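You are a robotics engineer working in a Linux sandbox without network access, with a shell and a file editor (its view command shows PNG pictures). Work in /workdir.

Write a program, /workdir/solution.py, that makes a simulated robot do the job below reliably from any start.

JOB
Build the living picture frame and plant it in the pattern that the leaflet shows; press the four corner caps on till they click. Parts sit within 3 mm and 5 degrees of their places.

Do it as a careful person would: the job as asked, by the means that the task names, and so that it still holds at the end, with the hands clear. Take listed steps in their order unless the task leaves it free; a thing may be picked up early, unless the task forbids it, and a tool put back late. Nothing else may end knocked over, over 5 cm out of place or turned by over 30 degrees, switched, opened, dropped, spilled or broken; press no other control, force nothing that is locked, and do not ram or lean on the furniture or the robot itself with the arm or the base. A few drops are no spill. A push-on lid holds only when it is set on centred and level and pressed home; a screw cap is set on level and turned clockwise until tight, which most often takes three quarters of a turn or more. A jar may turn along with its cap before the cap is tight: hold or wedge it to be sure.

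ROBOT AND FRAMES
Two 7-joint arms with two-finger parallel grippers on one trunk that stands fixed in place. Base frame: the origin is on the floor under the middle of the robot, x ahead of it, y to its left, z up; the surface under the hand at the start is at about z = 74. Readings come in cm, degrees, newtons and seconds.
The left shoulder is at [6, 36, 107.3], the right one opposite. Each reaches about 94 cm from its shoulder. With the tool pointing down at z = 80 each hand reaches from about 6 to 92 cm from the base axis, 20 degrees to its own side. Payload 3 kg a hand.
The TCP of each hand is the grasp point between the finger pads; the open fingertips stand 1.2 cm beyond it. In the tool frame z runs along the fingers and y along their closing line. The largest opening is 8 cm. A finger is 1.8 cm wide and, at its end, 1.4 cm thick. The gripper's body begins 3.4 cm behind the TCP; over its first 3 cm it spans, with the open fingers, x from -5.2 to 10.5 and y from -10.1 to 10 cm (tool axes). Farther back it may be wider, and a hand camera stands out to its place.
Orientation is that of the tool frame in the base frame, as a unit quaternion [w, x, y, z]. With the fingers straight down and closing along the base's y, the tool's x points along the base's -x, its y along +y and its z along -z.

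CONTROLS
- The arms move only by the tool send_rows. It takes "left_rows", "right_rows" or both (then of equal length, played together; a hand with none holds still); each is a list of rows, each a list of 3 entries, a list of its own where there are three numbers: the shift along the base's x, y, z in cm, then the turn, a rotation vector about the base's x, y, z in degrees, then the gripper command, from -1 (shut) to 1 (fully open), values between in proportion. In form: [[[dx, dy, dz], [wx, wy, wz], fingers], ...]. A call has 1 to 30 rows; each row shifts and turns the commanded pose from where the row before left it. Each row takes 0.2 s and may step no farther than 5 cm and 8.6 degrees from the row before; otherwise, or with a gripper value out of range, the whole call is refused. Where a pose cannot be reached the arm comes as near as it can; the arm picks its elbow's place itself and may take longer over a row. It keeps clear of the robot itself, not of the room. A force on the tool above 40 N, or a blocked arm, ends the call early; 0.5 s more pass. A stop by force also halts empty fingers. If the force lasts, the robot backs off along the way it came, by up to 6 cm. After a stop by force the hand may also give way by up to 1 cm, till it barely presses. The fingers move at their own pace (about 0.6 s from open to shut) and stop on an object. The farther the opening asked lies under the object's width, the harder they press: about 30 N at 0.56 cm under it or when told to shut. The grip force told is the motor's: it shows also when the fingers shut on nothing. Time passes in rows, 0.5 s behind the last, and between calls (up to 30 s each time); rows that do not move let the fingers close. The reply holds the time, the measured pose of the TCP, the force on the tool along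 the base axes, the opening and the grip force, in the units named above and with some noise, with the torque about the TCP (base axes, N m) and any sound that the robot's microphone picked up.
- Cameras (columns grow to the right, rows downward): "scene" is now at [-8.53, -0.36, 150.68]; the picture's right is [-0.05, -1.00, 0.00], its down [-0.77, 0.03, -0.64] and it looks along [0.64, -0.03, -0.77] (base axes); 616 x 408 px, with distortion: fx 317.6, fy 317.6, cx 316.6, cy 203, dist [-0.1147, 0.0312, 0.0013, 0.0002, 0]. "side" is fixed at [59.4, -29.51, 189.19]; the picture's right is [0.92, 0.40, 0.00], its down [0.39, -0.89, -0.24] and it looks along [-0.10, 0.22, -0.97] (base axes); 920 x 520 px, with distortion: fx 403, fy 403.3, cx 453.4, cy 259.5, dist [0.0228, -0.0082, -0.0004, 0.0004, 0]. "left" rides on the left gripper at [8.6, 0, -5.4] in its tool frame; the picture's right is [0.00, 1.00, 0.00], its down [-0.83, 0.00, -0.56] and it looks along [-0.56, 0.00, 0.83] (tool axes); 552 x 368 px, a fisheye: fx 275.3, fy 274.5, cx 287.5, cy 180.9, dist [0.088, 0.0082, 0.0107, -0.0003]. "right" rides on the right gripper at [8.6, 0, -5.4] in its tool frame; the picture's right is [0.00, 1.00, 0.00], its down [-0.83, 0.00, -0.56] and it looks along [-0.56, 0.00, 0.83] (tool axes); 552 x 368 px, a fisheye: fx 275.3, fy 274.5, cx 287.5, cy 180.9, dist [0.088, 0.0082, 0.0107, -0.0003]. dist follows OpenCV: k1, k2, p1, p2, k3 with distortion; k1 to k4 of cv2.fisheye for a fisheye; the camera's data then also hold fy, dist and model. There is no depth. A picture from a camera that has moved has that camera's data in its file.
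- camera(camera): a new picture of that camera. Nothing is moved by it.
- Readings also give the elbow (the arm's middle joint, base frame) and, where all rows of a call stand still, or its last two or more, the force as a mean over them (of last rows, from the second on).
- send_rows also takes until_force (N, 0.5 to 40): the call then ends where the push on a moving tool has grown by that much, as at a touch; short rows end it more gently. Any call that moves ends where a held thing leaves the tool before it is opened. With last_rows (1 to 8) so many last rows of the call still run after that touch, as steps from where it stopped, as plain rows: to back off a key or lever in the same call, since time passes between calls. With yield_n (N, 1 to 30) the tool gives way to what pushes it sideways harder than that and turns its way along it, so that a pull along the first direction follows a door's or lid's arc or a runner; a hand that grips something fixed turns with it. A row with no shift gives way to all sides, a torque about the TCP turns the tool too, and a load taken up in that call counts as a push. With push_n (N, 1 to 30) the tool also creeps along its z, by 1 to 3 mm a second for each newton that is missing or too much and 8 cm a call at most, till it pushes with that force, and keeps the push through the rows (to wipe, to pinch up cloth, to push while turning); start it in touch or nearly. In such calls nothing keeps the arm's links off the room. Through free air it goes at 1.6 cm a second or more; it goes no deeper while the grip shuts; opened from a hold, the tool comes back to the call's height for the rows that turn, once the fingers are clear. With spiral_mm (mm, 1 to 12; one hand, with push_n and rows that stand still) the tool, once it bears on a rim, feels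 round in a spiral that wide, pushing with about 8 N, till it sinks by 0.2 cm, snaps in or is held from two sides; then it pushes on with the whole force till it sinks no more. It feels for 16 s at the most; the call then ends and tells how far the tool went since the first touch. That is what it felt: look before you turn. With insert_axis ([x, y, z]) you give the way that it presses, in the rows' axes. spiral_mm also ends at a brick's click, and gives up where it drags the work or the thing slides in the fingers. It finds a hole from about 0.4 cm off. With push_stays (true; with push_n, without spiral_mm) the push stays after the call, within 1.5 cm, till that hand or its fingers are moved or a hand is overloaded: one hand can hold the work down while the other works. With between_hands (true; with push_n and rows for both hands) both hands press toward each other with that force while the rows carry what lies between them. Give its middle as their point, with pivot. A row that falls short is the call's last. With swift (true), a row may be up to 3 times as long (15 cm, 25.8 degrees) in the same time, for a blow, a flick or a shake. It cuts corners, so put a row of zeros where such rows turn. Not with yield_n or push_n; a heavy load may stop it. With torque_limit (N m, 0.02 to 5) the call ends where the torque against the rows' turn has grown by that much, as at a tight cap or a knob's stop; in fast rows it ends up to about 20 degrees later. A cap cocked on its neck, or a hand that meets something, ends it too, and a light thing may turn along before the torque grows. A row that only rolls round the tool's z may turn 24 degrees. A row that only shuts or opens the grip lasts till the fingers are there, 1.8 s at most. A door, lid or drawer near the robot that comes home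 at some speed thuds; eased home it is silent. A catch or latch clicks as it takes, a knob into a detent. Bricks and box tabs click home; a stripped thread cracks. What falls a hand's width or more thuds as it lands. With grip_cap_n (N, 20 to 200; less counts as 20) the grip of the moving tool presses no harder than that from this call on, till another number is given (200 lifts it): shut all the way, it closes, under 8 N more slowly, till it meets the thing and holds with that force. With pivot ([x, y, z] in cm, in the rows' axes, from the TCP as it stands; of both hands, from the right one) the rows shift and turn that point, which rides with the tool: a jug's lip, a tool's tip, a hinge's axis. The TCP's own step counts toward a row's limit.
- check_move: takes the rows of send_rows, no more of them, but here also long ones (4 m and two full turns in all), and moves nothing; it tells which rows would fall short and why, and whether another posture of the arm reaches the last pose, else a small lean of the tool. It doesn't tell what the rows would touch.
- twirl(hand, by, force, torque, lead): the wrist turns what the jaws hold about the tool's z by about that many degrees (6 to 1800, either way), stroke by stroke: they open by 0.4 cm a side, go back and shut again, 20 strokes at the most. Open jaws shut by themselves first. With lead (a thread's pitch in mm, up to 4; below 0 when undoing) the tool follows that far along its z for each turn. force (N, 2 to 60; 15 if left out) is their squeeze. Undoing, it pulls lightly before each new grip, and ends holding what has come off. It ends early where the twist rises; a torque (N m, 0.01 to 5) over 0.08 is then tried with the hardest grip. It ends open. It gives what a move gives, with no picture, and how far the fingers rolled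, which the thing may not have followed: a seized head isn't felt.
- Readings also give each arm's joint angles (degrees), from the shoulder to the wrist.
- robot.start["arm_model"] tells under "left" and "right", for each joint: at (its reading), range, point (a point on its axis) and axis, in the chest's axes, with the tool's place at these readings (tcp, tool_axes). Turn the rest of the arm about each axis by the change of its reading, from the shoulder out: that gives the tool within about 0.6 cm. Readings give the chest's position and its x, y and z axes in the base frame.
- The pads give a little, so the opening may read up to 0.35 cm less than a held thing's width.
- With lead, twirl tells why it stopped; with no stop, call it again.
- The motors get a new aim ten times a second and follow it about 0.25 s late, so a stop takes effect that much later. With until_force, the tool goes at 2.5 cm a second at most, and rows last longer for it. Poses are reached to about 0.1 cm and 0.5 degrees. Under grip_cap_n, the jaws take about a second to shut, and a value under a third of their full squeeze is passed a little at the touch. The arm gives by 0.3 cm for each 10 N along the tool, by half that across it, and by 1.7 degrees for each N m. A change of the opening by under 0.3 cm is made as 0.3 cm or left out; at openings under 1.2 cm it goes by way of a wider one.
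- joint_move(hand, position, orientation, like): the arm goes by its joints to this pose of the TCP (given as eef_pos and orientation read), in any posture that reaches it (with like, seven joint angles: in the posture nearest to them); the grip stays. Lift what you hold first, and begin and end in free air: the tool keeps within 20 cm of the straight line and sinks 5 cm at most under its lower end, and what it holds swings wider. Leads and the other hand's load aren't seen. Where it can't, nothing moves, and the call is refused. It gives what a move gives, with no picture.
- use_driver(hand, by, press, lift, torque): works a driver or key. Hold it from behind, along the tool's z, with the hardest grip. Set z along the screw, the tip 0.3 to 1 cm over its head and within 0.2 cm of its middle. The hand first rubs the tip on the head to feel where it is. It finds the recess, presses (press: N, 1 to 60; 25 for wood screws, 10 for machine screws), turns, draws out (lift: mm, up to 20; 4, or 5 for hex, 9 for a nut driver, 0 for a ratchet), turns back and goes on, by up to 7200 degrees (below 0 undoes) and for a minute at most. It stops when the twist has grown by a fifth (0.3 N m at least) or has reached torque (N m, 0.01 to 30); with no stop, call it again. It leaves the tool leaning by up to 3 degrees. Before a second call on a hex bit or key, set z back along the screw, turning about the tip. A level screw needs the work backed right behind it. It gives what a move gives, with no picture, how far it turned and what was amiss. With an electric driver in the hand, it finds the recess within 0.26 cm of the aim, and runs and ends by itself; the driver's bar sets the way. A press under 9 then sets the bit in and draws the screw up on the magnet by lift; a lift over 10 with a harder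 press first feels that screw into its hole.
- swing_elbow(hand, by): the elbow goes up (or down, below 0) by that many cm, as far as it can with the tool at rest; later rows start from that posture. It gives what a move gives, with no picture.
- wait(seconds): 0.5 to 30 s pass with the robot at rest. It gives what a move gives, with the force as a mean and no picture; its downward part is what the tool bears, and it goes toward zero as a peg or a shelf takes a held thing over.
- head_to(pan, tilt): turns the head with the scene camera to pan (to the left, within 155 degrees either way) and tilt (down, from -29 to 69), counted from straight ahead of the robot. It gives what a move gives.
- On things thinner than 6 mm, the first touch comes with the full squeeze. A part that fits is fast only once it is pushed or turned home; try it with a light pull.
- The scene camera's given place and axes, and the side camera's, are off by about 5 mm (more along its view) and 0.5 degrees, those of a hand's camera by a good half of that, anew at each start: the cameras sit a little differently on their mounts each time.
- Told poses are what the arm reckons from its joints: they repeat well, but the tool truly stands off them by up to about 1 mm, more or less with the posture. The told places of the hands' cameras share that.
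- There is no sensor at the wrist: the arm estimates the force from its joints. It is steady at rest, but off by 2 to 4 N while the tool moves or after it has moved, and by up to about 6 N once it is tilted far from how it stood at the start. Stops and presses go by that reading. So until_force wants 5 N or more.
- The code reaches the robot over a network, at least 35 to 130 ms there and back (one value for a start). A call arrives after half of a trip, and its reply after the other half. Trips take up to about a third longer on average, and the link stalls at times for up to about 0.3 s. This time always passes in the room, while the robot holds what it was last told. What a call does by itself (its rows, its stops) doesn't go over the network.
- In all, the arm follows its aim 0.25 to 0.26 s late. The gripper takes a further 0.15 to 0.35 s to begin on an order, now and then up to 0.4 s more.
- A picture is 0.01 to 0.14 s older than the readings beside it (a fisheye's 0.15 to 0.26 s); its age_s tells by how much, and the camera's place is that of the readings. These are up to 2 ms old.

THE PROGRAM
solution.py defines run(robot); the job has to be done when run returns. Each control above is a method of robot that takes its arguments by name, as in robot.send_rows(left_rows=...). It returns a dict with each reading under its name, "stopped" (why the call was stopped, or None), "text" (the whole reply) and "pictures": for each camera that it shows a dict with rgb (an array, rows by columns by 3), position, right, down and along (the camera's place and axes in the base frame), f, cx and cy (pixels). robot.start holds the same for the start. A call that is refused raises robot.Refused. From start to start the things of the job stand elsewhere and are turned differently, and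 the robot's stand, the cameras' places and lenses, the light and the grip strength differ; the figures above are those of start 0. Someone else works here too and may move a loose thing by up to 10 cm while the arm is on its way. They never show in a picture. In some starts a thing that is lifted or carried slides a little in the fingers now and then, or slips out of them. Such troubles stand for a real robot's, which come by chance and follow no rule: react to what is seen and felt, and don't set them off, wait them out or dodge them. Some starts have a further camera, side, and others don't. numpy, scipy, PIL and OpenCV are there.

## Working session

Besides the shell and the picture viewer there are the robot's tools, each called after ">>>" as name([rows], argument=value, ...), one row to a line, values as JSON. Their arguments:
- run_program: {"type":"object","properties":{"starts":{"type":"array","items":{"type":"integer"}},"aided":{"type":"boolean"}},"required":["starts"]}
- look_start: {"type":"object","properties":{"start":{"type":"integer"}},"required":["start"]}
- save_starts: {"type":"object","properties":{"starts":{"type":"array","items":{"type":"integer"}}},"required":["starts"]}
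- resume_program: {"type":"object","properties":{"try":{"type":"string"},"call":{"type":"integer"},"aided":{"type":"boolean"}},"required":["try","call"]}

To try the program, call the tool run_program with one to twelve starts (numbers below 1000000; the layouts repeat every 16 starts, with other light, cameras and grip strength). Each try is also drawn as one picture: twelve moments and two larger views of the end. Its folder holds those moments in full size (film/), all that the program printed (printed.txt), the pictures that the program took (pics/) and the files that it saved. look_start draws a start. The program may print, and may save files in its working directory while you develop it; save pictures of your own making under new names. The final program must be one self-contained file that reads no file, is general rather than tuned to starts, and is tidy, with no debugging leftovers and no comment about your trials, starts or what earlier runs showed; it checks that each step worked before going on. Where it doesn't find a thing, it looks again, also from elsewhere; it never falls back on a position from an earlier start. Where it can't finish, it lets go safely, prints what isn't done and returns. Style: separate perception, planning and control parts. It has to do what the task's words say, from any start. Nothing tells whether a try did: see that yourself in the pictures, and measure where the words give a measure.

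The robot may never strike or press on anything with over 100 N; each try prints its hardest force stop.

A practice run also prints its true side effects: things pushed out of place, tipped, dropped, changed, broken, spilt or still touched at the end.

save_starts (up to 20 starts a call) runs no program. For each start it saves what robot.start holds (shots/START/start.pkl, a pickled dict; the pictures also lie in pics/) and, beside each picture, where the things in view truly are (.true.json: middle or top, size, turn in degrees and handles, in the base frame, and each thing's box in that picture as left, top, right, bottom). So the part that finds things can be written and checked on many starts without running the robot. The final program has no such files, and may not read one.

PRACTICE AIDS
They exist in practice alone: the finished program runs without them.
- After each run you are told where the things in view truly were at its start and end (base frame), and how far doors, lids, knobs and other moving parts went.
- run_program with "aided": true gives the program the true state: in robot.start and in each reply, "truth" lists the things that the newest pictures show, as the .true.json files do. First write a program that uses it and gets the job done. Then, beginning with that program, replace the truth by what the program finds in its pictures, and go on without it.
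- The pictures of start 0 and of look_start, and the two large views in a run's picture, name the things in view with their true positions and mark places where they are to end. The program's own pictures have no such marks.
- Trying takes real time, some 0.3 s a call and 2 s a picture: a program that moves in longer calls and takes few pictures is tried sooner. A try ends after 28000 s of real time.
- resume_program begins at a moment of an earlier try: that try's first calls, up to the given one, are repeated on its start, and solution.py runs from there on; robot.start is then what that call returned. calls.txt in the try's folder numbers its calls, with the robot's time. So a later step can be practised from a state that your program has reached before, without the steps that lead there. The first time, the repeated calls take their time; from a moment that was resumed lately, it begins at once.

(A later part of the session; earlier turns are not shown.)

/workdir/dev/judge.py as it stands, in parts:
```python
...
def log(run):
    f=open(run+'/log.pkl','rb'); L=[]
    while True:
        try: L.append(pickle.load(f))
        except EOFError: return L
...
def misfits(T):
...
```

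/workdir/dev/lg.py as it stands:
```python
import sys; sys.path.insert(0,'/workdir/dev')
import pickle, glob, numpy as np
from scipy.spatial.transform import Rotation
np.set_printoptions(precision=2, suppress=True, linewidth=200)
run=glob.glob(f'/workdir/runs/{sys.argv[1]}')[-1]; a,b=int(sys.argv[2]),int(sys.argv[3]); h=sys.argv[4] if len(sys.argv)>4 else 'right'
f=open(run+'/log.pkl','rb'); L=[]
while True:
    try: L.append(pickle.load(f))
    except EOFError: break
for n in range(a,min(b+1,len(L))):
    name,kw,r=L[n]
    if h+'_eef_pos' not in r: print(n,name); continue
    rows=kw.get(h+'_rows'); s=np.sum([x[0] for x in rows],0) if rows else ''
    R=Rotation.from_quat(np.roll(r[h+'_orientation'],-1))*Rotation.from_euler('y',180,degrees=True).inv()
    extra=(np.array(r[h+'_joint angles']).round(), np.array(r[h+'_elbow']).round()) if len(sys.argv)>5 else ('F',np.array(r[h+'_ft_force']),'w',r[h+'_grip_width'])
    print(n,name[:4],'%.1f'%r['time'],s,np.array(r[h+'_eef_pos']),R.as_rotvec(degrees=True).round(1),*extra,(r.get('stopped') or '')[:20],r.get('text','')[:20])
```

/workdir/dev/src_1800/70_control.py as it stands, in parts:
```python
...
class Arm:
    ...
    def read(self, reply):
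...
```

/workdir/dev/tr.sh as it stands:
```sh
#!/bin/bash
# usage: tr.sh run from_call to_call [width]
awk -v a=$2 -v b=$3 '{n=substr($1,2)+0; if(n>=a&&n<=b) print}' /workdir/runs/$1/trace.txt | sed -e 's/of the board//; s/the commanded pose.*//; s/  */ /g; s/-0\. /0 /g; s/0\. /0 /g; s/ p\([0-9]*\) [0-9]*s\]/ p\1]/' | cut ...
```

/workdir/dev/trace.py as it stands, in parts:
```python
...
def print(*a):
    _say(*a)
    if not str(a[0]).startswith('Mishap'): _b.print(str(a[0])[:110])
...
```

>>> run_program(starts=[165,166,167,168,169,170,171,172], aided=true)

```text
start 165: the program ran to its end; ended at 1434 s after 945 calls; force stops 0; side effects: none; picture: runs/041_start165/film.png
truly, at the start (base frame, cm): long frame side middle [60.0, -14.0, 76.9], turned 0.0 degrees; short frame side middle [66.5, -25.0, 76.9], turned 0.0 degrees; long frame side middle [60.0, -19.5, 76.9], turned 0.0 degrees; short frame side middle [66.5, -30.2, 76.9], turned 0.0 degrees; long divider middle [46.5, 5.5, 76.8], turned -90.0 degrees; short divider middle [49.5, -26.0, 76.6], turned 0.0 degrees; short divider middle [49.5, -30.5, 76.6], turned 0.0 degrees; short divider middle [49.5, -35.0, 76.6], turned 0.0 degrees; purple echeveria plug middle [68.8, 26.7, 77.8], turned -98.0 degrees; blue echeveria plug middle [45.4, 51.9, 77.5], turned 142.0 degrees; golden sedum plug middle [57.1, 52.6, 77.5], turned -57.0 degrees; houseleek plug middle [61.7, 29.1, 77.8], turned 3.0 degrees; houseleek plug middle [79.5, 35.7, 77.8], turned 67.0 degrees; golden sedum plug middle [67.1, 43.7, 77.9], turned 17.0 degrees; blue echeveria plug middle [69.8, 52.2, 77.5], turned -110.0 degrees; purple echeveria plug middle [64.2, 36.2, 77.8], turned -3.0 degrees
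truly, at the end (base frame, cm): long frame side middle [55.6, 5.6, 78.1], turned 90.0 degrees; short frame side middle [62.1, 17.8, 78.1], turned 0.0 degrees; long frame side middle [68.5, 5.5, 78.1], turned 90.0 degrees; short frame side middle [62.0, -6.7, 78.1], turned 0.0 degrees; long divider middle [62.0, 5.6, 77.6], turned -90.0 degrees; short divider middle [62.1, 11.4, 77.8], turned 0.0 degrees; short divider middle [62.0, -0.2, 77.8], turned 0.0 degrees; short divider middle [62.0, 5.6, 77.8], turned 0.0 degrees; purple echeveria plug middle [59.1, -3.1, 79.0], turned -179.0 degrees; blue echeveria plug middle [64.9, 8.3, 79.0], turned 0.0 degrees; golden sedum plug middle [59.1, 8.4, 79.1], turned -180.0 degrees; houseleek plug middle [64.8, -3.2, 79.0], turned -90.0 degrees; houseleek plug middle [59.1, 14.2, 79.0], turned 90.0 degrees; golden sedum plug middle [64.8, 2.6, 79.1], turned -91.0 degrees; blue echeveria plug middle [59.1, 2.6, 79.0], turned -180.0 degrees; purple echeveria plug middle [65.0, 14.2, 79.0], turned 90.0 degrees
The frame is built and planted.

start 166: the program ran to its end; ended at 1185 s after 756 calls; force stops 0; side effects: none; picture: runs/041_start166/film.png
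truly, at the start (base frame, cm): long frame side middle [65.0, -14.0, 76.9], turned 0.0 degrees; short frame side middle [71.5, -25.0, 76.9], turned 0.0 degrees; long frame side middle [65.0, -19.5, 76.9], turned 0.0 degrees; short frame side middle [85.8, -25.4, 76.9], turned 103.0 degrees; long divider middle [51.5, 5.5, 76.8], turned -90.0 degrees; short divider middle [54.5, -26.0, 76.6], turned 0.0 degrees; short divider middle [54.5, -30.5, 76.6], turned 0.0 degrees; short divider middle [54.5, -35.0, 76.6], turned 0.0 degrees; purple echeveria plug middle [74.3, 23.5, 77.8], turned -117.0 degrees; blue echeveria plug middle [50.7, 49.4, 77.8], turned -30.0 degrees; golden sedum plug middle [73.0, 33.9, 77.9], turned -126.0 degrees; houseleek plug middle [56.5, 27.4, 77.8], turned -90.0 degrees; houseleek plug middle [63.7, 47.2, 77.8], turned -172.0 degrees; golden sedum plug middle [83.1, 44.3, 77.9], turned -18.0 degrees; blue echeveria plug middle [84.3, 31.7, 77.8], turned 42.0 degrees; purple echeveria plug middle [72.5, 44.7, 77.8], turned 93.0 degrees
truly, at the end (base frame, cm): long frame side middle [59.9, 7.0, 78.1], turned 88.0 degrees; short frame side middle [66.8, 19.0, 78.1], turned -2.0 degrees; long frame side middle [72.8, 6.5, 78.1], turned 88.0 degrees; short frame side middle [65.9, -5.5, 78.1], turned -2.0 degrees; long divider middle [66.4, 6.8, 77.6], turned -92.0 degrees; short divider middle [66.6, 12.6, 77.8], turned -2.0 degrees; short divider middle [66.4, 6.8, 77.8], turned -2.0 degrees; short divider middle [66.2, 1.0, 77.8], turned -2.0 degrees; purple echeveria plug middle [63.2, -1.8, 79.0], turned 88.0 degrees; blue echeveria plug middle [69.4, 9.6, 79.0], turned 178.0 degrees; golden sedum plug middle [69.2, 3.7, 79.1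], turned 178.0 degrees; houseleek plug middle [63.7, 15.6, 79.0], turned -92.0 degrees; houseleek plug middle [68.9, -2.0, 79.0], turned 88.0 degrees; golden sedum plug middle [63.6, 9.8, 79.1], turned -2.0 degrees; blue echeveria plug middle [63.5, 4.1, 79.0], turned 89.0 degrees; purple echeveria plug middle [69.5, 15.4, 79.0], turned 89.0 degrees
The frame is built and planted.

start 167: the program ran to its end; ended at 1247 s after 845 calls; force stops 0; side effects: none; picture: runs/041_start167/film.png
truly, at the start (base frame, cm): long frame side middle [65.0, -29.0, 76.9], turned 0.0 degrees; short frame side middle [71.5, -40.0, 76.9], turned 0.0 degrees; long frame side middle [65.0, -34.5, 76.9], turned 0.0 degrees; short frame side middle [71.5, -45.2, 76.9], turned 0.0 degrees; long divider middle [51.5, -9.5, 76.8], turned -90.0 degrees; short divider middle [54.5, -41.0, 76.6], turned 0.0 degrees; short divider middle [54.5, -45.5, 76.6], turned 0.0 degrees; short divider middle [54.5, -50.0, 76.6], turned 0.0 degrees; purple echeveria plug middle [78.0, 34.0, 77.8], turned -4.0 degrees; blue echeveria plug middle [50.4, 31.7, 77.8], turned -173.0 degrees; golden sedum plug middle [82.1, 24.8, 77.9], turned 81.0 degrees; houseleek plug middle [67.5, 10.3, 77.8], turned 102.0 degrees; houseleek plug middle [69.9, 29.9, 77.8], turned -5.0 degrees; golden sedum plug middle [56.5, 21.2, 77.9], turned -90.0 degrees; blue echeveria plug middle [59.1, 33.2, 77.8], turned -142.0 degrees; purple echeveria plug middle [75.8, 11.2, 77.8], turned 47.0 degrees
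truly, at the end (base frame, cm): long frame side middle [60.7, -9.6, 78.1], turned 90.0 degrees; short frame side middle [67.1, 2.7, 78.1], turned 0.0 degrees; long frame side middle [73.5, -9.6, 78.1], turned 90.0 degrees; short frame side middle [67.1, -21.9, 78.1], turned 0.0 degrees; long divider middle [67.1, -9.6, 77.6], turned -90.0 degrees; short divider middle [67.1, -9.6, 77.8], turned 0.0 degrees; short divider middle [67.1, -3.8, 77.8], turned 0.0 degrees; short divider middle [67.1, -15.4, 77.8], turned 0.0 degrees; purple echeveria plug middle [70.0, -0.9, 79.0], turned -1.0 degrees; blue echeveria plug middle [64.2, -12.4, 79.0], turned 180.0 degrees; golden sedum plug middle [64.3, -6.7, 79.1], turned 90.0 degrees; houseleek plug middle [69.9, -18.3, 79.0], turned 89.0 degrees; houseleek plug middle [64.2, -0.9, 79.0], turned 179.0 degrees; golden sedum plug middle [70.0, -12.5, 79.1], turned 180.0 degrees; blue echeveria plug middle [70.1, -6.7, 79.0], turned 90.0 degrees; purple echeveria plug middle [64.1, -18.2, 79.0], turned 91.0 degrees
The frame is built and planted.

start 168: the program ran to its end; ended at 974 s after 658 calls; force stops 0; side effects: none; picture: runs/041_start168/film.png
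truly, at the start (base frame, cm): long frame side middle [60.0, -19.0, 76.9], turned 0.0 degrees; short frame side middle [79.9, -32.3, 76.9], turned -107.0 degrees; long frame side middle [60.0, -24.5, 76.9], turned 0.0 degrees; short frame side middle [66.5, -35.2, 76.9], turned 0.0 degrees; long divider middle [46.5, 0.5, 76.8], turned -90.0 degrees; short divider middle [49.5, -31.0, 76.6], turned 0.0 degrees; short divider middle [49.5, -35.5, 76.6], turned 0.0 degrees; short divider middle [49.5, -40.0, 76.6], turned 0.0 degrees; purple echeveria plug middle [44.8, 45.3, 77.8], turned -52.0 degrees; blue echeveria plug middle [53.7, 42.4, 77.8], turned 34.0 degrees; golden sedum plug middle [72.3, 28.2, 77.9], turned -76.0 degrees; houseleek plug middle [64.3, 22.1, 77.8], turned -157.0 degrees; houseleek plug middle [65.8, 28.9, 77.8], turned -87.0 degrees; golden sedum plug middle [51.5, 31.2, 77.9], turned -90.0 degrees; blue echeveria plug middle [79.4, 32.2, 77.8], turned -153.0 degrees; purple echeveria plug middle [72.6, 41.0, 77.8], turned 156.0 degrees
truly, at the end (base frame, cm): long frame side middle [55.5, 0.4, 78.1], turned 90.0 degrees; short frame side middle [61.9, -11.9, 78.1], turned 180.0 degrees; long frame side middle [68.5, 0.3, 78.1], turned 90.0 degrees; short frame side middle [62.1, 12.6, 78.1], turned 0.0 degrees; long divider middle [62.0, 0.4, 77.6], turned -90.0 degrees; short divider middle [62.0, -5.4, 77.8], turned 0.0 degrees; short divider middle [62.1, 0.3, 77.8], turned 0.0 degrees; short divider middle [62.1, 6.2, 77.8], turned 0.0 degrees; purple echeveria plug middle [64.9, 9.0, 79.0], turned -91.0 degrees; blue echeveria plug middle [65.0, 3.3, 79.0], turned -91.0 degrees; golden sedum plug middle [59.2, 3.2, 79.1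], turned 180.0 degrees; houseleek plug middle [59.2, 9.1, 79.0], turned -90.0 degrees; houseleek plug middle [64.9, -8.4, 79.0], turned 179.0 degrees; golden sedum plug middle [65.0, -2.6, 79.1], turned 180.0 degrees; blue echeveria plug middle [59.2, -2.6, 79.0], turned 89.0 degrees; purple echeveria plug middle [59.1, -8.3, 79.0], turned 89.0 degrees
The frame is built and planted.

start 169: the program ran to its end; ended at 1167 s after 758 calls; force stops 0; side effects: none; picture: runs/041_start169/film.png
truly, at the start (base frame, cm): long frame side middle [70.0, -19.0, 76.9], turned 0.0 degrees; short frame side middle [76.5, -30.0, 76.9], turned 0.0 degrees; long frame side middle [70.0, -24.5, 76.9], turned 0.0 degrees; short frame side middle [81.6, -45.2, 76.8], turned -120.0 degrees; long divider middle [56.5, 0.5, 76.8], turned -90.0 degrees; short divider middle [59.5, -31.0, 76.6], turned 0.0 degrees; short divider middle [59.5, -35.5, 76.6], turned 0.0 degrees; short divider middle [59.5, -40.0, 76.6], turned 0.0 degrees; purple echeveria plug middle [76.1, 21.4, 77.8], turned -153.0 degrees; blue echeveria plug middle [61.8, 44.2, 77.8], turned -93.0 degrees; golden sedum plug middle [83.3, 32.5, 77.9], turned -89.0 degrees; houseleek plug middle [61.5, 22.4, 77.8], turned -90.0 degrees; houseleek plug middle [53.6, 41.7, 77.8], turned -4.0 degrees; golden sedum plug middle [73.2, 37.8, 77.9], turned -37.0 degrees; blue echeveria plug middle [90.1, 40.5, 77.8], turned -153.0 degrees; purple echeveria plug middle [73.8, 47.7, 77.3], turned 83.0 degrees
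truly, at the end (base frame, cm): long frame side middle [65.8, 0.5, 78.1], turned 90.0 degrees; short frame side middle [72.2, 12.8, 78.1], turned 0.0 degrees; long frame side middle [78.7, 0.6, 78.1], turned 90.0 degrees; short frame side middle [72.4, -11.7, 78.1], turned -180.0 degrees; long divider middle [72.3, 0.5, 77.6], turned -90.0 degrees; short divider middle [72.2, 6.3, 77.8], turned 0.0 degrees; short divider middle [72.3, 0.5, 77.8], turned 0.0 degrees; short divider middle [72.3, -5.3, 77.8], turned 0.0 degrees; purple echeveria plug middle [75.2, 9.2, 79.0], turned -89.0 degrees; blue echeveria plug middle [75.2, 3.3, 79.0], turned -179.0 degrees; golden sedum plug middle [75.2, -2.5, 79.1], turned -179.0 degrees; houseleek plug middle [75.2, -8.1, 79.0], turned 0.0 degrees; houseleek plug middle [69.4, 9.2, 79.0], turned 0.0 degrees; golden sedum plug middle [69.4, 3.3, 79.1], turned -90.0 degrees; blue echeveria plug middle [69.5, -2.4, 79.0], turned -179.0 degrees; purple echeveria plug middle [69.4, -8.2, 79.0], turned 0.0 degrees
The frame is built and planted.

start 170: the program ran to its end; ended at 942 s after 642 calls; force stops 0; side effects: none; picture: runs/041_start170/film.png
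truly, at the start (base frame, cm): long frame side middle [50.0, -29.0, 76.9], turned 0.0 degrees; short frame side middle [56.5, -40.0, 76.9], turned 0.0 degrees; long frame side middle [50.0, -34.5, 76.9], turned 0.0 degrees; short frame side middle [67.9, -45.7, 76.9], turned -96.0 degrees; long divider middle [36.5, -9.5, 76.8], turned -90.0 degrees; short divider middle [39.5, -41.0, 76.6], turned 0.0 degrees; short divider middle [39.5, -45.5, 76.6], turned 0.0 degrees; short divider middle [39.5, -50.0, 76.6], turned 0.0 degrees; purple echeveria plug middle [34.2, 31.8, 77.8], turned 128.0 degrees; blue echeveria plug middle [41.5, 30.0, 77.8], turned -90.0 degrees; golden sedum plug middle [57.0, 19.8, 77.9], turned 85.0 degrees; houseleek plug middle [57.6, 12.2, 77.8], turned -162.0 degrees; houseleek plug middle [69.6, 30.9, 77.8], turned -97.0 degrees; golden sedum plug middle [52.7, 29.0, 77.9], turned -2.0 degrees; blue echeveria plug middle [70.5, 20.3, 77.8], turned 60.0 degrees; purple echeveria plug middle [63.4, 35.0, 77.8], turned -93.0 degrees
truly, at the end (base frame, cm): long frame side middle [45.7, -9.6, 78.1], turned 90.0 degrees; short frame side middle [52.2, 2.7, 78.1], turned 0.0 degrees; long frame side middle [58.6, -9.6, 78.1], turned 90.0 degrees; short frame side middle [52.2, -21.8, 78.1], turned 180.0 degrees; long divider middle [52.2, -9.5, 77.6], turned -90.0 degrees; short divider middle [52.2, -15.3, 77.8], turned 0.0 degrees; short divider middle [52.2, -3.7, 77.8], turned 0.0 degrees; short divider middle [52.2, -9.5, 77.8], turned 0.0 degrees; purple echeveria plug middle [49.4, -18.3, 79.0], turned 180.0 degrees; blue echeveria plug middle [49.3, -12.4, 79.0], turned 180.0 degrees; golden sedum plug middle [49.3, -6.7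, 79.1], turned 1.0 degrees; houseleek plug middle [49.2, -0.9, 79.0], turned -90.0 degrees; houseleek plug middle [55.1, -18.3, 79.0], turned 180.0 degrees; golden sedum plug middle [55.1, -12.4, 79.1], turned -90.0 degrees; blue echeveria plug middle [55.1, -6.7, 79.0], turned 0.0 degrees; purple echeveria plug middle [55.1, -0.9, 79.0], turned -90.0 degrees
The frame is built and planted.

start 171: the program ran to its end; ended at 1181 s after 750 calls; force stops 0; side effects: none; picture: runs/041_start171/film.png
truly, at the start (base frame, cm): long frame side middle [55.0, -19.0, 76.9], turned 0.0 degrees; short frame side middle [61.5, -30.0, 76.9], turned 0.0 degrees; long frame side middle [55.0, -24.5, 76.9], turned 0.0 degrees; short frame side middle [61.5, -35.2, 76.9], turned 0.0 degrees; long divider middle [41.5, 0.5, 76.8], turned -90.0 degrees; short divider middle [44.5, -31.0, 76.6], turned 0.0 degrees; short divider middle [44.5, -35.5, 76.6], turned 0.0 degrees; short divider middle [44.5, -40.0, 76.6], turned 0.0 degrees; purple echeveria plug middle [62.9, 18.4, 77.8], turned 163.0 degrees; blue echeveria plug middle [48.5, 43.2, 77.8], turned 100.0 degrees; golden sedum plug middle [73.0, 39.0, 77.9], turned 92.0 degrees; houseleek plug middle [46.5, 22.4, 77.8], turned -90.0 degrees; houseleek plug middle [40.2, 39.8, 77.8], turned -9.0 degrees; golden sedum plug middle [64.5, 40.2, 77.9], turned -178.0 degrees; blue echeveria plug middle [55.4, 47.0, 77.4], turned -177.0 degrees; purple echeveria plug middle [71.6, 27.9, 77.8], turned 176.0 degrees
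truly, at the end (base frame, cm): long frame side middle [50.7, 0.5, 78.1], turned 90.0 degrees; short frame side middle [57.1, 12.7, 78.1], turned 0.0 degrees; long frame side middle [63.6, 0.5, 78.1], turned 90.0 degrees; short frame side middle [57.1, -11.8, 78.1], turned 0.0 degrees; long divider middle [57.1, 0.5, 77.6], turned -90.0 degrees; short divider middle [57.1, 0.5, 77.8], turned 0.0 degrees; short divider middle [57.1, 6.3, 77.8], turned 0.0 degrees; short divider middle [57.1, -5.3, 77.8], turned 0.0 degrees; purple echeveria plug middle [54.2, -8.2, 79.0], turned -180.0 degrees; blue echeveria plug middle [60.0, 3.4, 79.0], turned 0.0 degrees; golden sedum plug middle [60.0, -2.5, 79.1], turned 0.0 degrees; houseleek plug middle [60.0, -8.2, 79.0], turned -180.0 degrees; houseleek plug middle [54.2, 9.2, 79.0], turned 0.0 degrees; golden sedum plug middle [54.3, 3.4, 79.1], turned 90.0 degrees; blue echeveria plug middle [54.2, -2.5, 79.0], turned 90.0 degrees; purple echeveria plug middle [60.0, 9.2, 79.0], turned 180.0 degrees
The frame is built and planted.

start 172: the program ran to its end; ended at 959 s after 642 calls; force stops 0; side effects: none; picture: runs/041_start172/film.png
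truly, at the start (base frame, cm): long frame side middle [65.0, -24.0, 76.9], turned 0.0 degrees; short frame side middle [71.5, -35.0, 76.9], turned 0.0 degrees; long frame side middle [65.0, -29.5, 76.9], turned 0.0 degrees; short frame side middle [71.5, -40.2, 76.9], turned 0.0 degrees; long divider middle [51.5, -4.5, 76.8], turned -90.0 degrees; short divider middle [54.5, -36.0, 76.6], turned 0.0 degrees; short divider middle [54.5, -40.5, 76.6], turned 0.0 degrees; short divider middle [54.5, -45.0, 76.6], turned 0.0 degrees; purple echeveria plug middle [69.8, 17.3, 77.8], turned -91.0 degrees; blue echeveria plug middle [53.0, 35.0, 77.8], turned -120.0 degrees; golden sedum plug middle [82.8, 27.6, 77.9], turned 65.0 degrees; houseleek plug middle [56.5, 17.4, 77.8], turned -90.0 degrees; houseleek plug middle [71.9, 37.5, 77.8], turned 98.0 degrees; golden sedum plug middle [77.5, 13.6, 77.9], turned -76.0 degrees; blue echeveria plug middle [66.0, 26.2, 77.8], turned -90.0 degrees; purple echeveria plug middle [74.3, 25.7, 77.8], turned -151.0 degrees
truly, at the end (base frame, cm): long frame side middle [60.6, -4.5, 78.1], turned 90.0 degrees; short frame side middle [67.1, 7.7, 78.1], turned 0.0 degrees; long frame side middle [73.5, -4.6, 78.1], turned 90.0 degrees; short frame side middle [66.9, -16.8, 78.1], turned 0.0 degrees; long divider middle [67.1, -4.5, 77.6], turned -90.0 degrees; short divider middle [67.1, 1.3, 77.8], turned 0.0 degrees; short divider middle [67.1, -10.2, 77.8], turned -1.0 degrees; short divider middle [67.1, -4.5, 77.8], turned 0.0 degrees; purple echeveria plug middle [64.1, -13.2, 79.0], turned 180.0 degrees; blue echeveria plug middle [64.2, -7.4, 79.0], turned 180.0 degrees; golden sedum plug middle [70.0, -7.4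, 79.1], turned 0.0 degrees; houseleek plug middle [64.2, 4.3, 79.0], turned -90.0 degrees; houseleek plug middle [69.9, -13.2, 79.0], turned 0.0 degrees; golden sedum plug middle [64.2, -1.6, 79.1], turned 180.0 degrees; blue echeveria plug middle [70.0, -1.6, 79.0], turned 180.0 degrees; purple echeveria plug middle [70.0, 4.2, 79.0], turned 180.0 degrees
The frame is built and planted.
```

```bash
cd /workdir; python3 dev/judge.py 041; python3 dev/anom.py 041 | sed -e 's/[0-9]*\/p[0-9]* examine False; *//g' | fold -w 220; grep -n "board " runs/041_start166/trace.txt | awk '{print}' | sed -e 's/  */ /g' | cut -c1-110 | head -20
```

```text
041_start165 1434s long frame 0.07 0.0 0 0|short frame 0.07 0.0 0 0|long div 0.05 0.0 0 0|short div 0.05 0.0 0 0|plug 0.16 0.1 1 0
041_start166 1185s long frame 0.07 0.0 0 0|short frame 0.07 0.0 0 0|long div 0.05 0.0 0 0|short div 0.05 0.0 0 0|plug 0.19 0.1 1 0
041_start167 1247s long frame 0.00 0.0 0 0|short frame 0.10 0.0 0 0|long div 0.00 0.0 0 0|short div 0.00 0.0 0 1|plug 0.14 0.1 1 0
041_start168 974s long frame 0.12 0.0 0 0|short frame 0.06 0.0 0 0|long div 0.05 0.0 0 0|short div 0.10 0.0 0 0|plug 0.13 0.1 1 0
041_start169 1167s long frame 0.07 0.0 0 0|short frame 0.07 0.0 0 0|long div 0.05 0.0 0 0|short div 0.05 0.0 0 0|plug 0.17 0.1 1 0
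041_start170 942s long frame 0.10 0.0 0 0|short frame 0.06 0.0 0 0|long div 0.05 0.0 0 0|short div 0.05 0.0 0 0|plug 0.13 0.1 1 0
041_start171 1181s long frame 0.09 0.0 0 0|short frame 0.07 0.0 0 0|long div 0.04 0.0 0 0|short div 0.04 0.0 0 0|plug 0.09 0.1 0 0
041_start172 959s long frame 0.07 0.0 0 0|short frame 0.11 0.0 0 0|long div 0.05 0.0 0 0|short div 0.15 0.0 1 0|plug 0.11 0.1 0 0
64 plugs mean [ 0.01 -0.01] sd [0.06 0.06] largest [0.13 0.13 0.13 0.14 0.16 0.16 0.17 0.19]
41_start165 | 213/p42 M: cap slipped out of fingers.; 347/p56 held [0.0, 1.5, -0.1] 0.90; 467/p74 M: purple plug at x 2.9, y 8.7 may hang askew and ; 538/p86 M: blue plug at x 2.9, y 2.9 may hang askew and ha; 690/p113 M
: gold plug at x -2.9, y 2.9 may hang askew and h; 760/p125 M: blue plug at x -2.9, y -2.9 may hang askew and ; 796/p132 M: plug slipped out of fingers.; 862/p145 M: purple plug at x -2.9, y -8.7 may hang askew an; 897/p
152 M: plug slipped out of fingers.; 911/p156 examine False
41_start166 | 135/p30 spiral; 143/p31 board [-0.28, 0.41, -0.61]; 202/p41 spiral; 214/p44 M: short side at x 0.0, y -12.3 does not sit in it; 248/p50 spiral; 343/p59 spiral; 349/p60 board [-0.09, 0.22, -0.59]; 373/p63 sp
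iral; 469/p79 M: purple plug at x 2.9, y 8.7 may hang askew and ; 590/p101 M: plug slipped out of fingers.; 663/p115 examine False
41_start167 | 461/p72 M: plug slipped out of fingers.; 488/p78 M: plug slipped out of fingers.; 601/p99 M: plug slipped out of fingers.; 618/p104 M: something new lies by plug.; 639/p109 M: fingers met something on their
 way to plug.; 707/p122 M: gold plug at x -2.9, y 2.9 may hang askew and h; 796/p138 track False 0.30; 796/p138 M: plug is no longer where it was.
41_start168 | 500/p81 track False 0.00; 500/p81 M: plug is no longer where it was.
41_start169 | 224/p43 spiral; 321/p53 PLAN 8.0s None; 697/p117 M: purple plug at x -2.9, y -8.7 may hang askew an; 722/p122 examine False
41_start170 | 
41_start171 | 269/p46 M: cap slipped out of fingers.; 349/p55 M: long divider slipped out of fingers.; 406/p65 held [-0.0, 0.8, 0.2] 0.92; 664/p108 M: blue plug at x -2.9, y -2.9 may hang askew and ; 689/p113 examine Fal
se
41_start172 | 
11:[77 p21 108s] PLAN 3.5s long side [65.1, -19.5, 76.9] t0 -> long side at x 6.5, y 0.0 of the board r c1.8 o
16:[93 p24 161s] board [-0. -0.02 0. ] 0.92 [-0. -0. -0.]
21:[109 p26 181s] board [0.15 0.18 0.06] 0.96 [-0. -0.02 0. ]
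23:[109 p26 181s] PLAN 1.8s long side [65.1, -14.0, 76.9] t0 -> long side at x -6.5, y 0.0 of the board r c1.1
28:[126 p29 209s] board [ 0.05 0.02 -0.03] 0.82 [0.15 0.16 0.06]
34:[143 p31 246s] board [-0.28 0.41 -0.61] 0.93 [0.2 0.18 0.03]
36:[143 p31 246s] PLAN 1.2s short side [71.5, -25.0, 76.9] t0 -> short side at x 0.0, y 12.3 of the board r c2
41:[159 p34 272s] board [ 0.02 -0.03 -0.01] 0.92 [-0.08 0.59 -0.58]
46:[174 p36 291s] board [0.02 0.02 0.04] 0.92 [-0.06 0.55 -0.59]
48:[174 p36 291s] PLAN 0.4s short side [85.8, -25.4, 76.9] t0 -> short side at x 0.0, y -12.3 of the board r c
53:[190 p39 319s] board [-0.02 -0. -0.02] 0.95 [-0.04 0.58 -0.54]
61:[208 p42 346s] board [-0.01 0. -0.11] 0.65 [-0.05 0.58 -0.56]
65:[214 p44 356s] Mishap: the short side at x 0.0, y -12.3 of the board does not sit in its place.
66:[227 p48 375s] board [0. 0.01 0.01] 0.89 [-0.06 0.58 -0.67]
72:[227 p48 375s] PLAN 4.6s cap [60.8, -10.9, 75.7] t0 -> cap at x 6.4, y 12.2 of the board l c3.2 o4.0 k0 g[0
76:[242 p50 412s] board [ 0.05 -0.01 0.05] 0.88 [-0.66 0.88 -1.3 ]
81:[251 p50 428s] PLAN 2.7s cap [77.6, -31.6, 75.7] t0 -> cap at x 6.4, y -12.2 of the board r c1.3 o4.0 k0 g[
85:[265 p52 454s] board [-0.04 0.05 -0.09] 0.91 [-0.62 0.87 -1.25]
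89:[273 p52 466s] PLAN 2.1s cap [49.8, -38.9, 75.7] t0 -> cap at x -6.4, y 12.2 of the board r c2.2 o4.0 k0 g[
93:[286 p54 490s] board [ 0.09 0.03 -0.06] 0.85 [-0.65 0.93 -1.35]
```

```bash
cd /workdir; dev/tr.sh 041_start166 126 252 170 | grep -v elbow; python3 dev/lg.py 041_start166 130 137 right | cut -c1-150; python3 dev/lg.py 041_start166 194 206 right | cut -c1-150;  grep -o "cap \[5[0-9.]*, -4[0-9., ]*\] t[0-9]*" runs/041_start169/trace.txt
```

```text
[126 p29] held [ 0 0 0 -0.02 0.08 0.01] sup 0.96
[126 p29] board [ 0.05 0.02 -0.03] 0.82 [0.15 0.16 0.06]
[130 p29] lined [-0.03 0.01] [ 0.23 -0.23 0.18]
[131 p29] rise 4.62 [ 0 -0.12] F [-0.4 0.3 0.1]
[134 p30] held [-0.05 0.01 -0.03 0 -0.16 -0.03] sup 0.96
[135 p30] spiral None ["right joints allow a turn about the tool's z of: [210.0, -180.0]", 'the right tool went since the first touch: [-0.37, 0.54, -0.04]']
[137 p30] rise -0.02 [-0.32 0.52] F [ 0.3 1. -0.2]
[143 p31] board [-0.28 0.41 -0.61] 0.93 [0.2 0.18 0.03]
[143 p31] examine True 1 [ 0.03 0.03 0 ] [0.05 0.27]
[143 p31] PLAN 1.2s short side [71.5, -25.0, 76.9] t0 -> short side at x 0.0, y 12.3 r c2.1 o4.2 k0 g[2.3, -0.0, 0.9] yaw 0>-0 tilt 10>10
[146 p32] track True [-0.01 -0.01 -0.01 0 0.03 0.03] sup 0.99
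[151 p32] hold 1.96
[156 p33] held [-0.02 0 -0.01 0 -0.04 0.02] sup 0.83
[159 p34] held [ 0.01 0 -0.02 -0.06 -0.24 -0.11] sup 0.85
[159 p34] board [ 0.02 -0.03 -0.01] 0.92 [-0.08 0.59 -0.58]
[163 p34] lined [0.04 0.01] [-0.12 0.3 0.36]
[164 p34] rise 2.30 [0.01 0.02] F [-1.5 1.1 -0.6]
[166 p35] held [ 0.01 0 -0.02 -0.05 0.07 -0.08] sup 0.94
[168 p35] rise 0.05 [0.06 0.17] F [-0.3 -0.2 1.9]
[174 p36] board [0.02 0.02 0.04] 0.92 [-0.06 0.55 -0.59]
[174 p36] examine True 1 [-0.02 0.05 0 ] [0.06 0.17]
[174 p36] PLAN 0.4s short side [85.8, -25.4, 76.9] t0 -> short side at x 0.0, y -12.3 r c3.6 o5.0 k8 g[-0.7, 0.0, 0.9] yaw 103>-0 tilt 8>0
[177 p37] track True [-0.01 -0.02 0 -0.04 -0.03 -0.04] sup 0.95
[182 p37] hold 1.96
[187 p38] held [ 0.03 0 -0.07 0.02 0.64 -0.11] sup 0.95
[190 p39] held [ 0 0 -0.03 -0.01 -0.22 -0.04] sup 0.96
[190 p39] board [-0.02 0 -0.02] 0.95 [-0.04 0.58 -0.54]
[194 p39] lined [0 0.] [ 0.22 -0.08 -0.04]
[195 p39] rise 2.40 [-0.02 0.01] F [-0.2 0.8 -1.2]
[197 p40] held [-0.01 0 -0.04 -0.01 -0.34 -0.12] sup 0.97
[199 p40] rise 1.96 [-0.02 -0.04] F [-0.2 3.7 -1.5]
[201 p41] held [-0.01 0 -0.03 0 -0.31 -0.05] sup 0.97
[202 p41] spiral stopped in row 4 (right hand): it sank and bears again, or is held from two sides; 
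[202 p41] !! [] stopped in row 4 (right hand): it sank and bears again, or is held from two sides; 
[208 p42] board [-0.01 0 -0.11] 0.65 [-0.05 0.58 -0.56]
[208 p42] examine False 1 [-0.03 0.15 0 ] [0.15 1.4 ]
[211 p43] examine False 2 [-0.04 0.15 0 ] [0.16 1.45]
[214 p44] examine False 3 [-0.05 0.17 0 ] [0.17 1.41]
[214 p44] Mishap: the short side at x 0.0, y -12.3 does not sit in its place.
[227 p48] board [0 0.01 0.01] 0.89 [-0.06 0.58 -0.67]
[227 p48] among 5.4s [-0.6 0.3 -0.63]
[227 p48] examine True 3 [-0.06 -0.04 0.01] [0.07 0.11]
[227 p48] examine True 4 [ 0.05 -0.01 0.01] [0.05 0.24]
[227 p48] examine True 4 [0.01 0.05 0.01] [0.05 0.17]
[227 p48] search 1.8s dropped [] new ['short side [66.2, -5.9, 78.1] t0'] missing [] MB 279
[227 p48] PLAN 4.6s cap [60.8, -10.9, 75.7] t0 -> cap at x 6.4, y 12.2 l c3.2 o4.0 k0 g[0.0, 0.0, 0.8] yaw -92>-16 tilt 0>0
[232 p49] track True [-0.06 0.07 0 -0.01 0 0.07] sup 0.94
[237 p49] hold 1.71
[242 p50] held [ 0 0.01 -0.07 -0.04 -0.89 -0.03] sup 0.87
[242 p50] board [ 0.05 -0.01 0.05] 0.88 [-0.66 0.88 -1.3 ]
[246 p50] lined [ 0.03 -0.01] [ 0.34 0.03 -0.03]
[247 p50] rise 0.65 [-0.02 0.01] F [-0.6 0.5 0.6]
[248 p50] spiral stopped in row 4 (left hand): it sank and bears again, or is held from two sides; 
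[248 p50] !! ['heard: snap'] stopped in row 4 (left hand): it sank and bears again, or is held from two sides; 
[251 p50] PLAN 2.7s cap [77.6, -31.6, 75.7] t0 -> cap at x 6.4, y -12.2 r c1.3 o4.0 k0 g[-0.0, 0.0, 0.8] yaw 5>29 tilt 0>0
130 send 213.9 [ 0.01  0.   -0.31] [60.87 -2.   84.33] [ 0.4 -0.8 90.4] F [ 0.1 -0.2 -0.2] w 1.96  
131 send 215.7 [ 0.    0.   -1.24] [60.9  -2.12 83.66] [-0.  -0.3 90.3] F [-0.4  0.3  0.1] w 1.96 stopped in row 6 (ri 
132 wait 216.8  [60.88 -2.08 83.7 ] [ 0.4 -0.5 90.2] F [-0.9 -1.4 -0.4] w 1.96  
133 wait 218.0  [60.88 -2.07 83.71] [ 0.4 -0.5 90.2] F [-0.9 -1.3 -0.4] w 1.96  
134 camera
135 send 237.5 [0. 0. 0.] [60.51 -1.47 78.95] [ 0.6 -0.6 90. ] F [-4.  -1.2  6.9] w 1.96  
136 send 238.3 [-0.15 -0.    0.  ] [60.51 -1.47 78.95] [ 0.5 -0.6 90. ] F [-0.1 -0.1  5.6] w 1.96  
137 send 239.9 [-0.08 -0.   -0.48] [60.51 -1.49 78.95] [ 0.5 -0.6 89.8] F [ 0.3  1.  -0.2] w 1.96 stopped in row 4 (ri 
194 send 324.2 [-0.   -0.   -0.37] [67.63 -6.16 82.27] [ 0.3 -0.6 -0.6] F [ 0.   1.1 -1.7] w 1.96  
195 send 325.8 [ 0.    0.   -0.93] [67.61 -6.15 81.38] [ 0.3 -0.6 -0.7] F [-0.2  0.8 -1.2] w 1.96  
196 wait 327.0  [67.61 -6.15 81.39] [ 0.3 -0.6 -0.6] F [-0.1  0.8 -1.3] w 1.96  
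197 camera
198 send 328.0 [-0.   -0.15 -0.  ] [67.61 -6.18 81.38] [ 0.5 -0.6 -0.6] F [ 0.1  4.3 -1.5] w 1.96  
199 send 329.6 [-0.   -0.08 -2.9 ] [67.61 -6.2  80.94] [ 0.3 -0.7 -0.6] F [-0.2  3.7 -1.5] w 1.96 stopped in row 5 (ri 
200 wait 330.8  [67.62 -6.2  80.94] [ 0.3 -0.6 -0.6] F [-0.5  3.4 -0.9] w 1.96  
201 camera
202 send 340.4 [0. 0. 0.] [66.83 -5.88 79.  ] [ 0.   0.5 -1.5] F [0.1 1.6 0.2] w 1.96 stopped in row 4 (ri 
203 send 341.1 [0.   0.   0.15] [66.83 -5.89 79.07] [ 0.   0.6 -1.5] F [ 0.3  1.8 -1. ] w 1.96  
204 send 342.1 [0. 0. 0.] [66.83 -5.88 79.11] [ 0.   0.6 -1.5] F [ 0.5  1.7 -0.7] w 2.97  
205 wait 343.3  [66.83 -5.89 79.11] [ 0.   0.6 -1.5] F [ 0.5  1.7 -0.7] w 2.97  
206 send 345.1 [0.  0.  6.5] [66.85 -5.92 85.62] [ 0.   0.6 -1.5] F [ 0.4  1.8 -1.2] w 2.97  
cap [52.2, -45.5, 75.0] t90
cap [52.3, -45.6, 74.8] t0
cap [52.3, -45.6, 74.8] t0
```

```bash
cd /workdir; cat > dev/marg.py <<'E'
from judge import *
import collections
D=collections.defaultdict(list)
for run in sorted(glob.glob('/workdir/runs/0*')):
    if run[14:17]<sys.argv[1] or not os.path.exists(run+'/trace.txt') or 'built and planted' not in open(run+'/trace.txt').read(): continue
    T=log(run)[-1][2].get('truth')
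    if not T: continue
    for n,t,s,d,z,a in misfits(T['things'] if isinstance(T,dict) else T): D[n].append((np.linalg.norm(d),np.hypot(a,t.get('tilt',0)),a,t.get('tilt',0),run[14:]))
for n,v in D.items():
    print(n,len(v),'offset',[(round(x[0],2),x[4]) for x in sorted(v)[-4:]],'\n    angle',[(round(x[2],1),x[3],x[4]) for x in sorted(v,key=lambda x:x[1])[-6:]])
E
cd dev; python3 marg.py 028 | sed -e 's/np.float64//g'
```

```text
long frame 118 offset [((0.12), '034_start74'), ((0.13), '036_start88'), ((0.14), '039_start160'), ((0.15), '037_start94')] 
    angle [((0.5), 0, '038_start90'), ((0.5), 0, '041_start168'), ((0.5), 0, '041_start168'), ((0.6), 0, '036_start83'), ((0.6), 0, '034_start75'), ((0.6), 0, '034_start75')]
short frame 118 offset [((0.11), '039_start164'), ((0.12), '037_start94'), ((0.12), '038_start91'), ((0.12), '032_start55')] 
    angle [((0.5), 0, '028_start58'), ((0.5), 0, '038_start90'), ((0.5), 0, '041_start168'), ((0.5), 0, '041_start169'), ((0.5), 0, '028_start63'), ((0.5), 0, '028_start63')]
long div 59 offset [((0.11), '034_start75'), ((0.13), '037_start92'), ((0.14), '032_start41'), ((0.16), '038_start89')] 
    angle [((0.4), 2, '036_start87'), ((0.1), 3, '039_start164'), ((0.3), 3, '028_start57'), ((0.6), 3, '034_start75'), ((0.0), 4, '038_start95'), ((0.2), 4, '036_start88')]
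short div 177 offset [((0.12), '032_start41'), ((0.12), '036_start82'), ((0.13), '038_start89'), ((0.15), '041_start172')] 
    angle [((2.4), 0, '037_start92'), ((2.5), 0, '038_start97'), ((2.8), 0, '034_start78'), ((3.0), 0, '036_start84'), ((1.5), 3, '038_start97'), ((4.0), 0, '033_start65')]
plug 472 offset [((0.45), '033_start65'), ((0.79), '034_start78'), ((0.8), '034_start77'), ((1.4), '033_start65')] 
    angle [((3.0), 0, '036_start84'), ((3.5), 0, '038_start97'), ((4.0), 0, '033_start65'), ((0.1), 40, '034_start77'), ((2.8), 44, '034_start78'), ((38.0), 80, '033_start65')]
```

```bash
cd /workdir; ls; ls dev src; wc -l src/*.py; ls runs | tail -5
```

```text
dev
pics
runs
shots
solution.py
src
start0
dev:
anom.py
b1.py
b2.py
ba2.pkl
ba_cam.pkl
ba_tool.pkl
blk.py
build.py
c1.py
c2.py
c3.py
c4.py
cal.pkl
chk1.py
chk2.py
chk3.py
chk4.py
chk5.py
chk6.py
cmd.py
cmd2.py
colours.pkl
e1.py
ed.py
elb.py
env.py
ex1.py
ex10.py
ex11.py
ex12.py
ex2.py
ex3.py
ex4.py
ex5.py
ex6.py
ex7.py
ex8.py
ex9.py
exlib.py
fk.py
h1.py
h2.py
h3.py
h4.py
h5.py
hyb.py
judge.py
k1.py
k2.py
k3.py
k4.py
k5.py
l1.pkl
l1.py
l2.py
lg.py
lint.py
m1.py
m2.py
marg.py
meas.py
mont.py
nat.py
p1.py
p2.py
p3.py
p4.py
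p5.py
p6.py
p7.py
p8.py
p9.py
pe2.py
plugerr.py
plughist.py
pv.py
q1.py
q2.py
q3.py
q4.py
q5.py
q6.py
q7.py
q8.py
r1.py
r2.py
r3.py
r4.py
r5.py
r6.py
replay.py
slides.py
slips.py
src_1030
src_1200
src_1300
src_1500
src_1600
src_1800
sreg.py
stop1.py
sv.py
t1.py
t10.py
t11.py
t12.py
t13.py
t14.py
t15.py
t2.py
t3.py
t4.py
t5.py
t6.py
t7.py
t8.py
t9.py
tr.sh
trace.py
u1.py
u10.py
u11.py
u12.py
u13.py
u14.py
u15.py
u16.py
u17.py
u18.py
u19.py
u2.py
u20.py
u21.py
u22.py
u3.py
u4.py
u5.py
u6.py
u7.py
u8.py
u9.py
x1.py

src:
10_geometry.py
20_kit.py
30_views.py
35_fit.py
40_bench.py
45_find.py
50_scene.py
60_plan.py
70_control.py
75_skills.py
80_job.py
   180 src/10_geometry.py
   192 src/20_kit.py
   154 src/30_views.py
   168 src/35_fit.py
   150 src/40_bench.py
   256 src/45_find.py
   283 src/50_scene.py
   507 src/60_plan.py
   174 src/70_control.py
   311 src/75_skills.py
   221 src/80_job.py
  2596 total
041_start168
041_start169
041_start170
041_start171
041_start172
```

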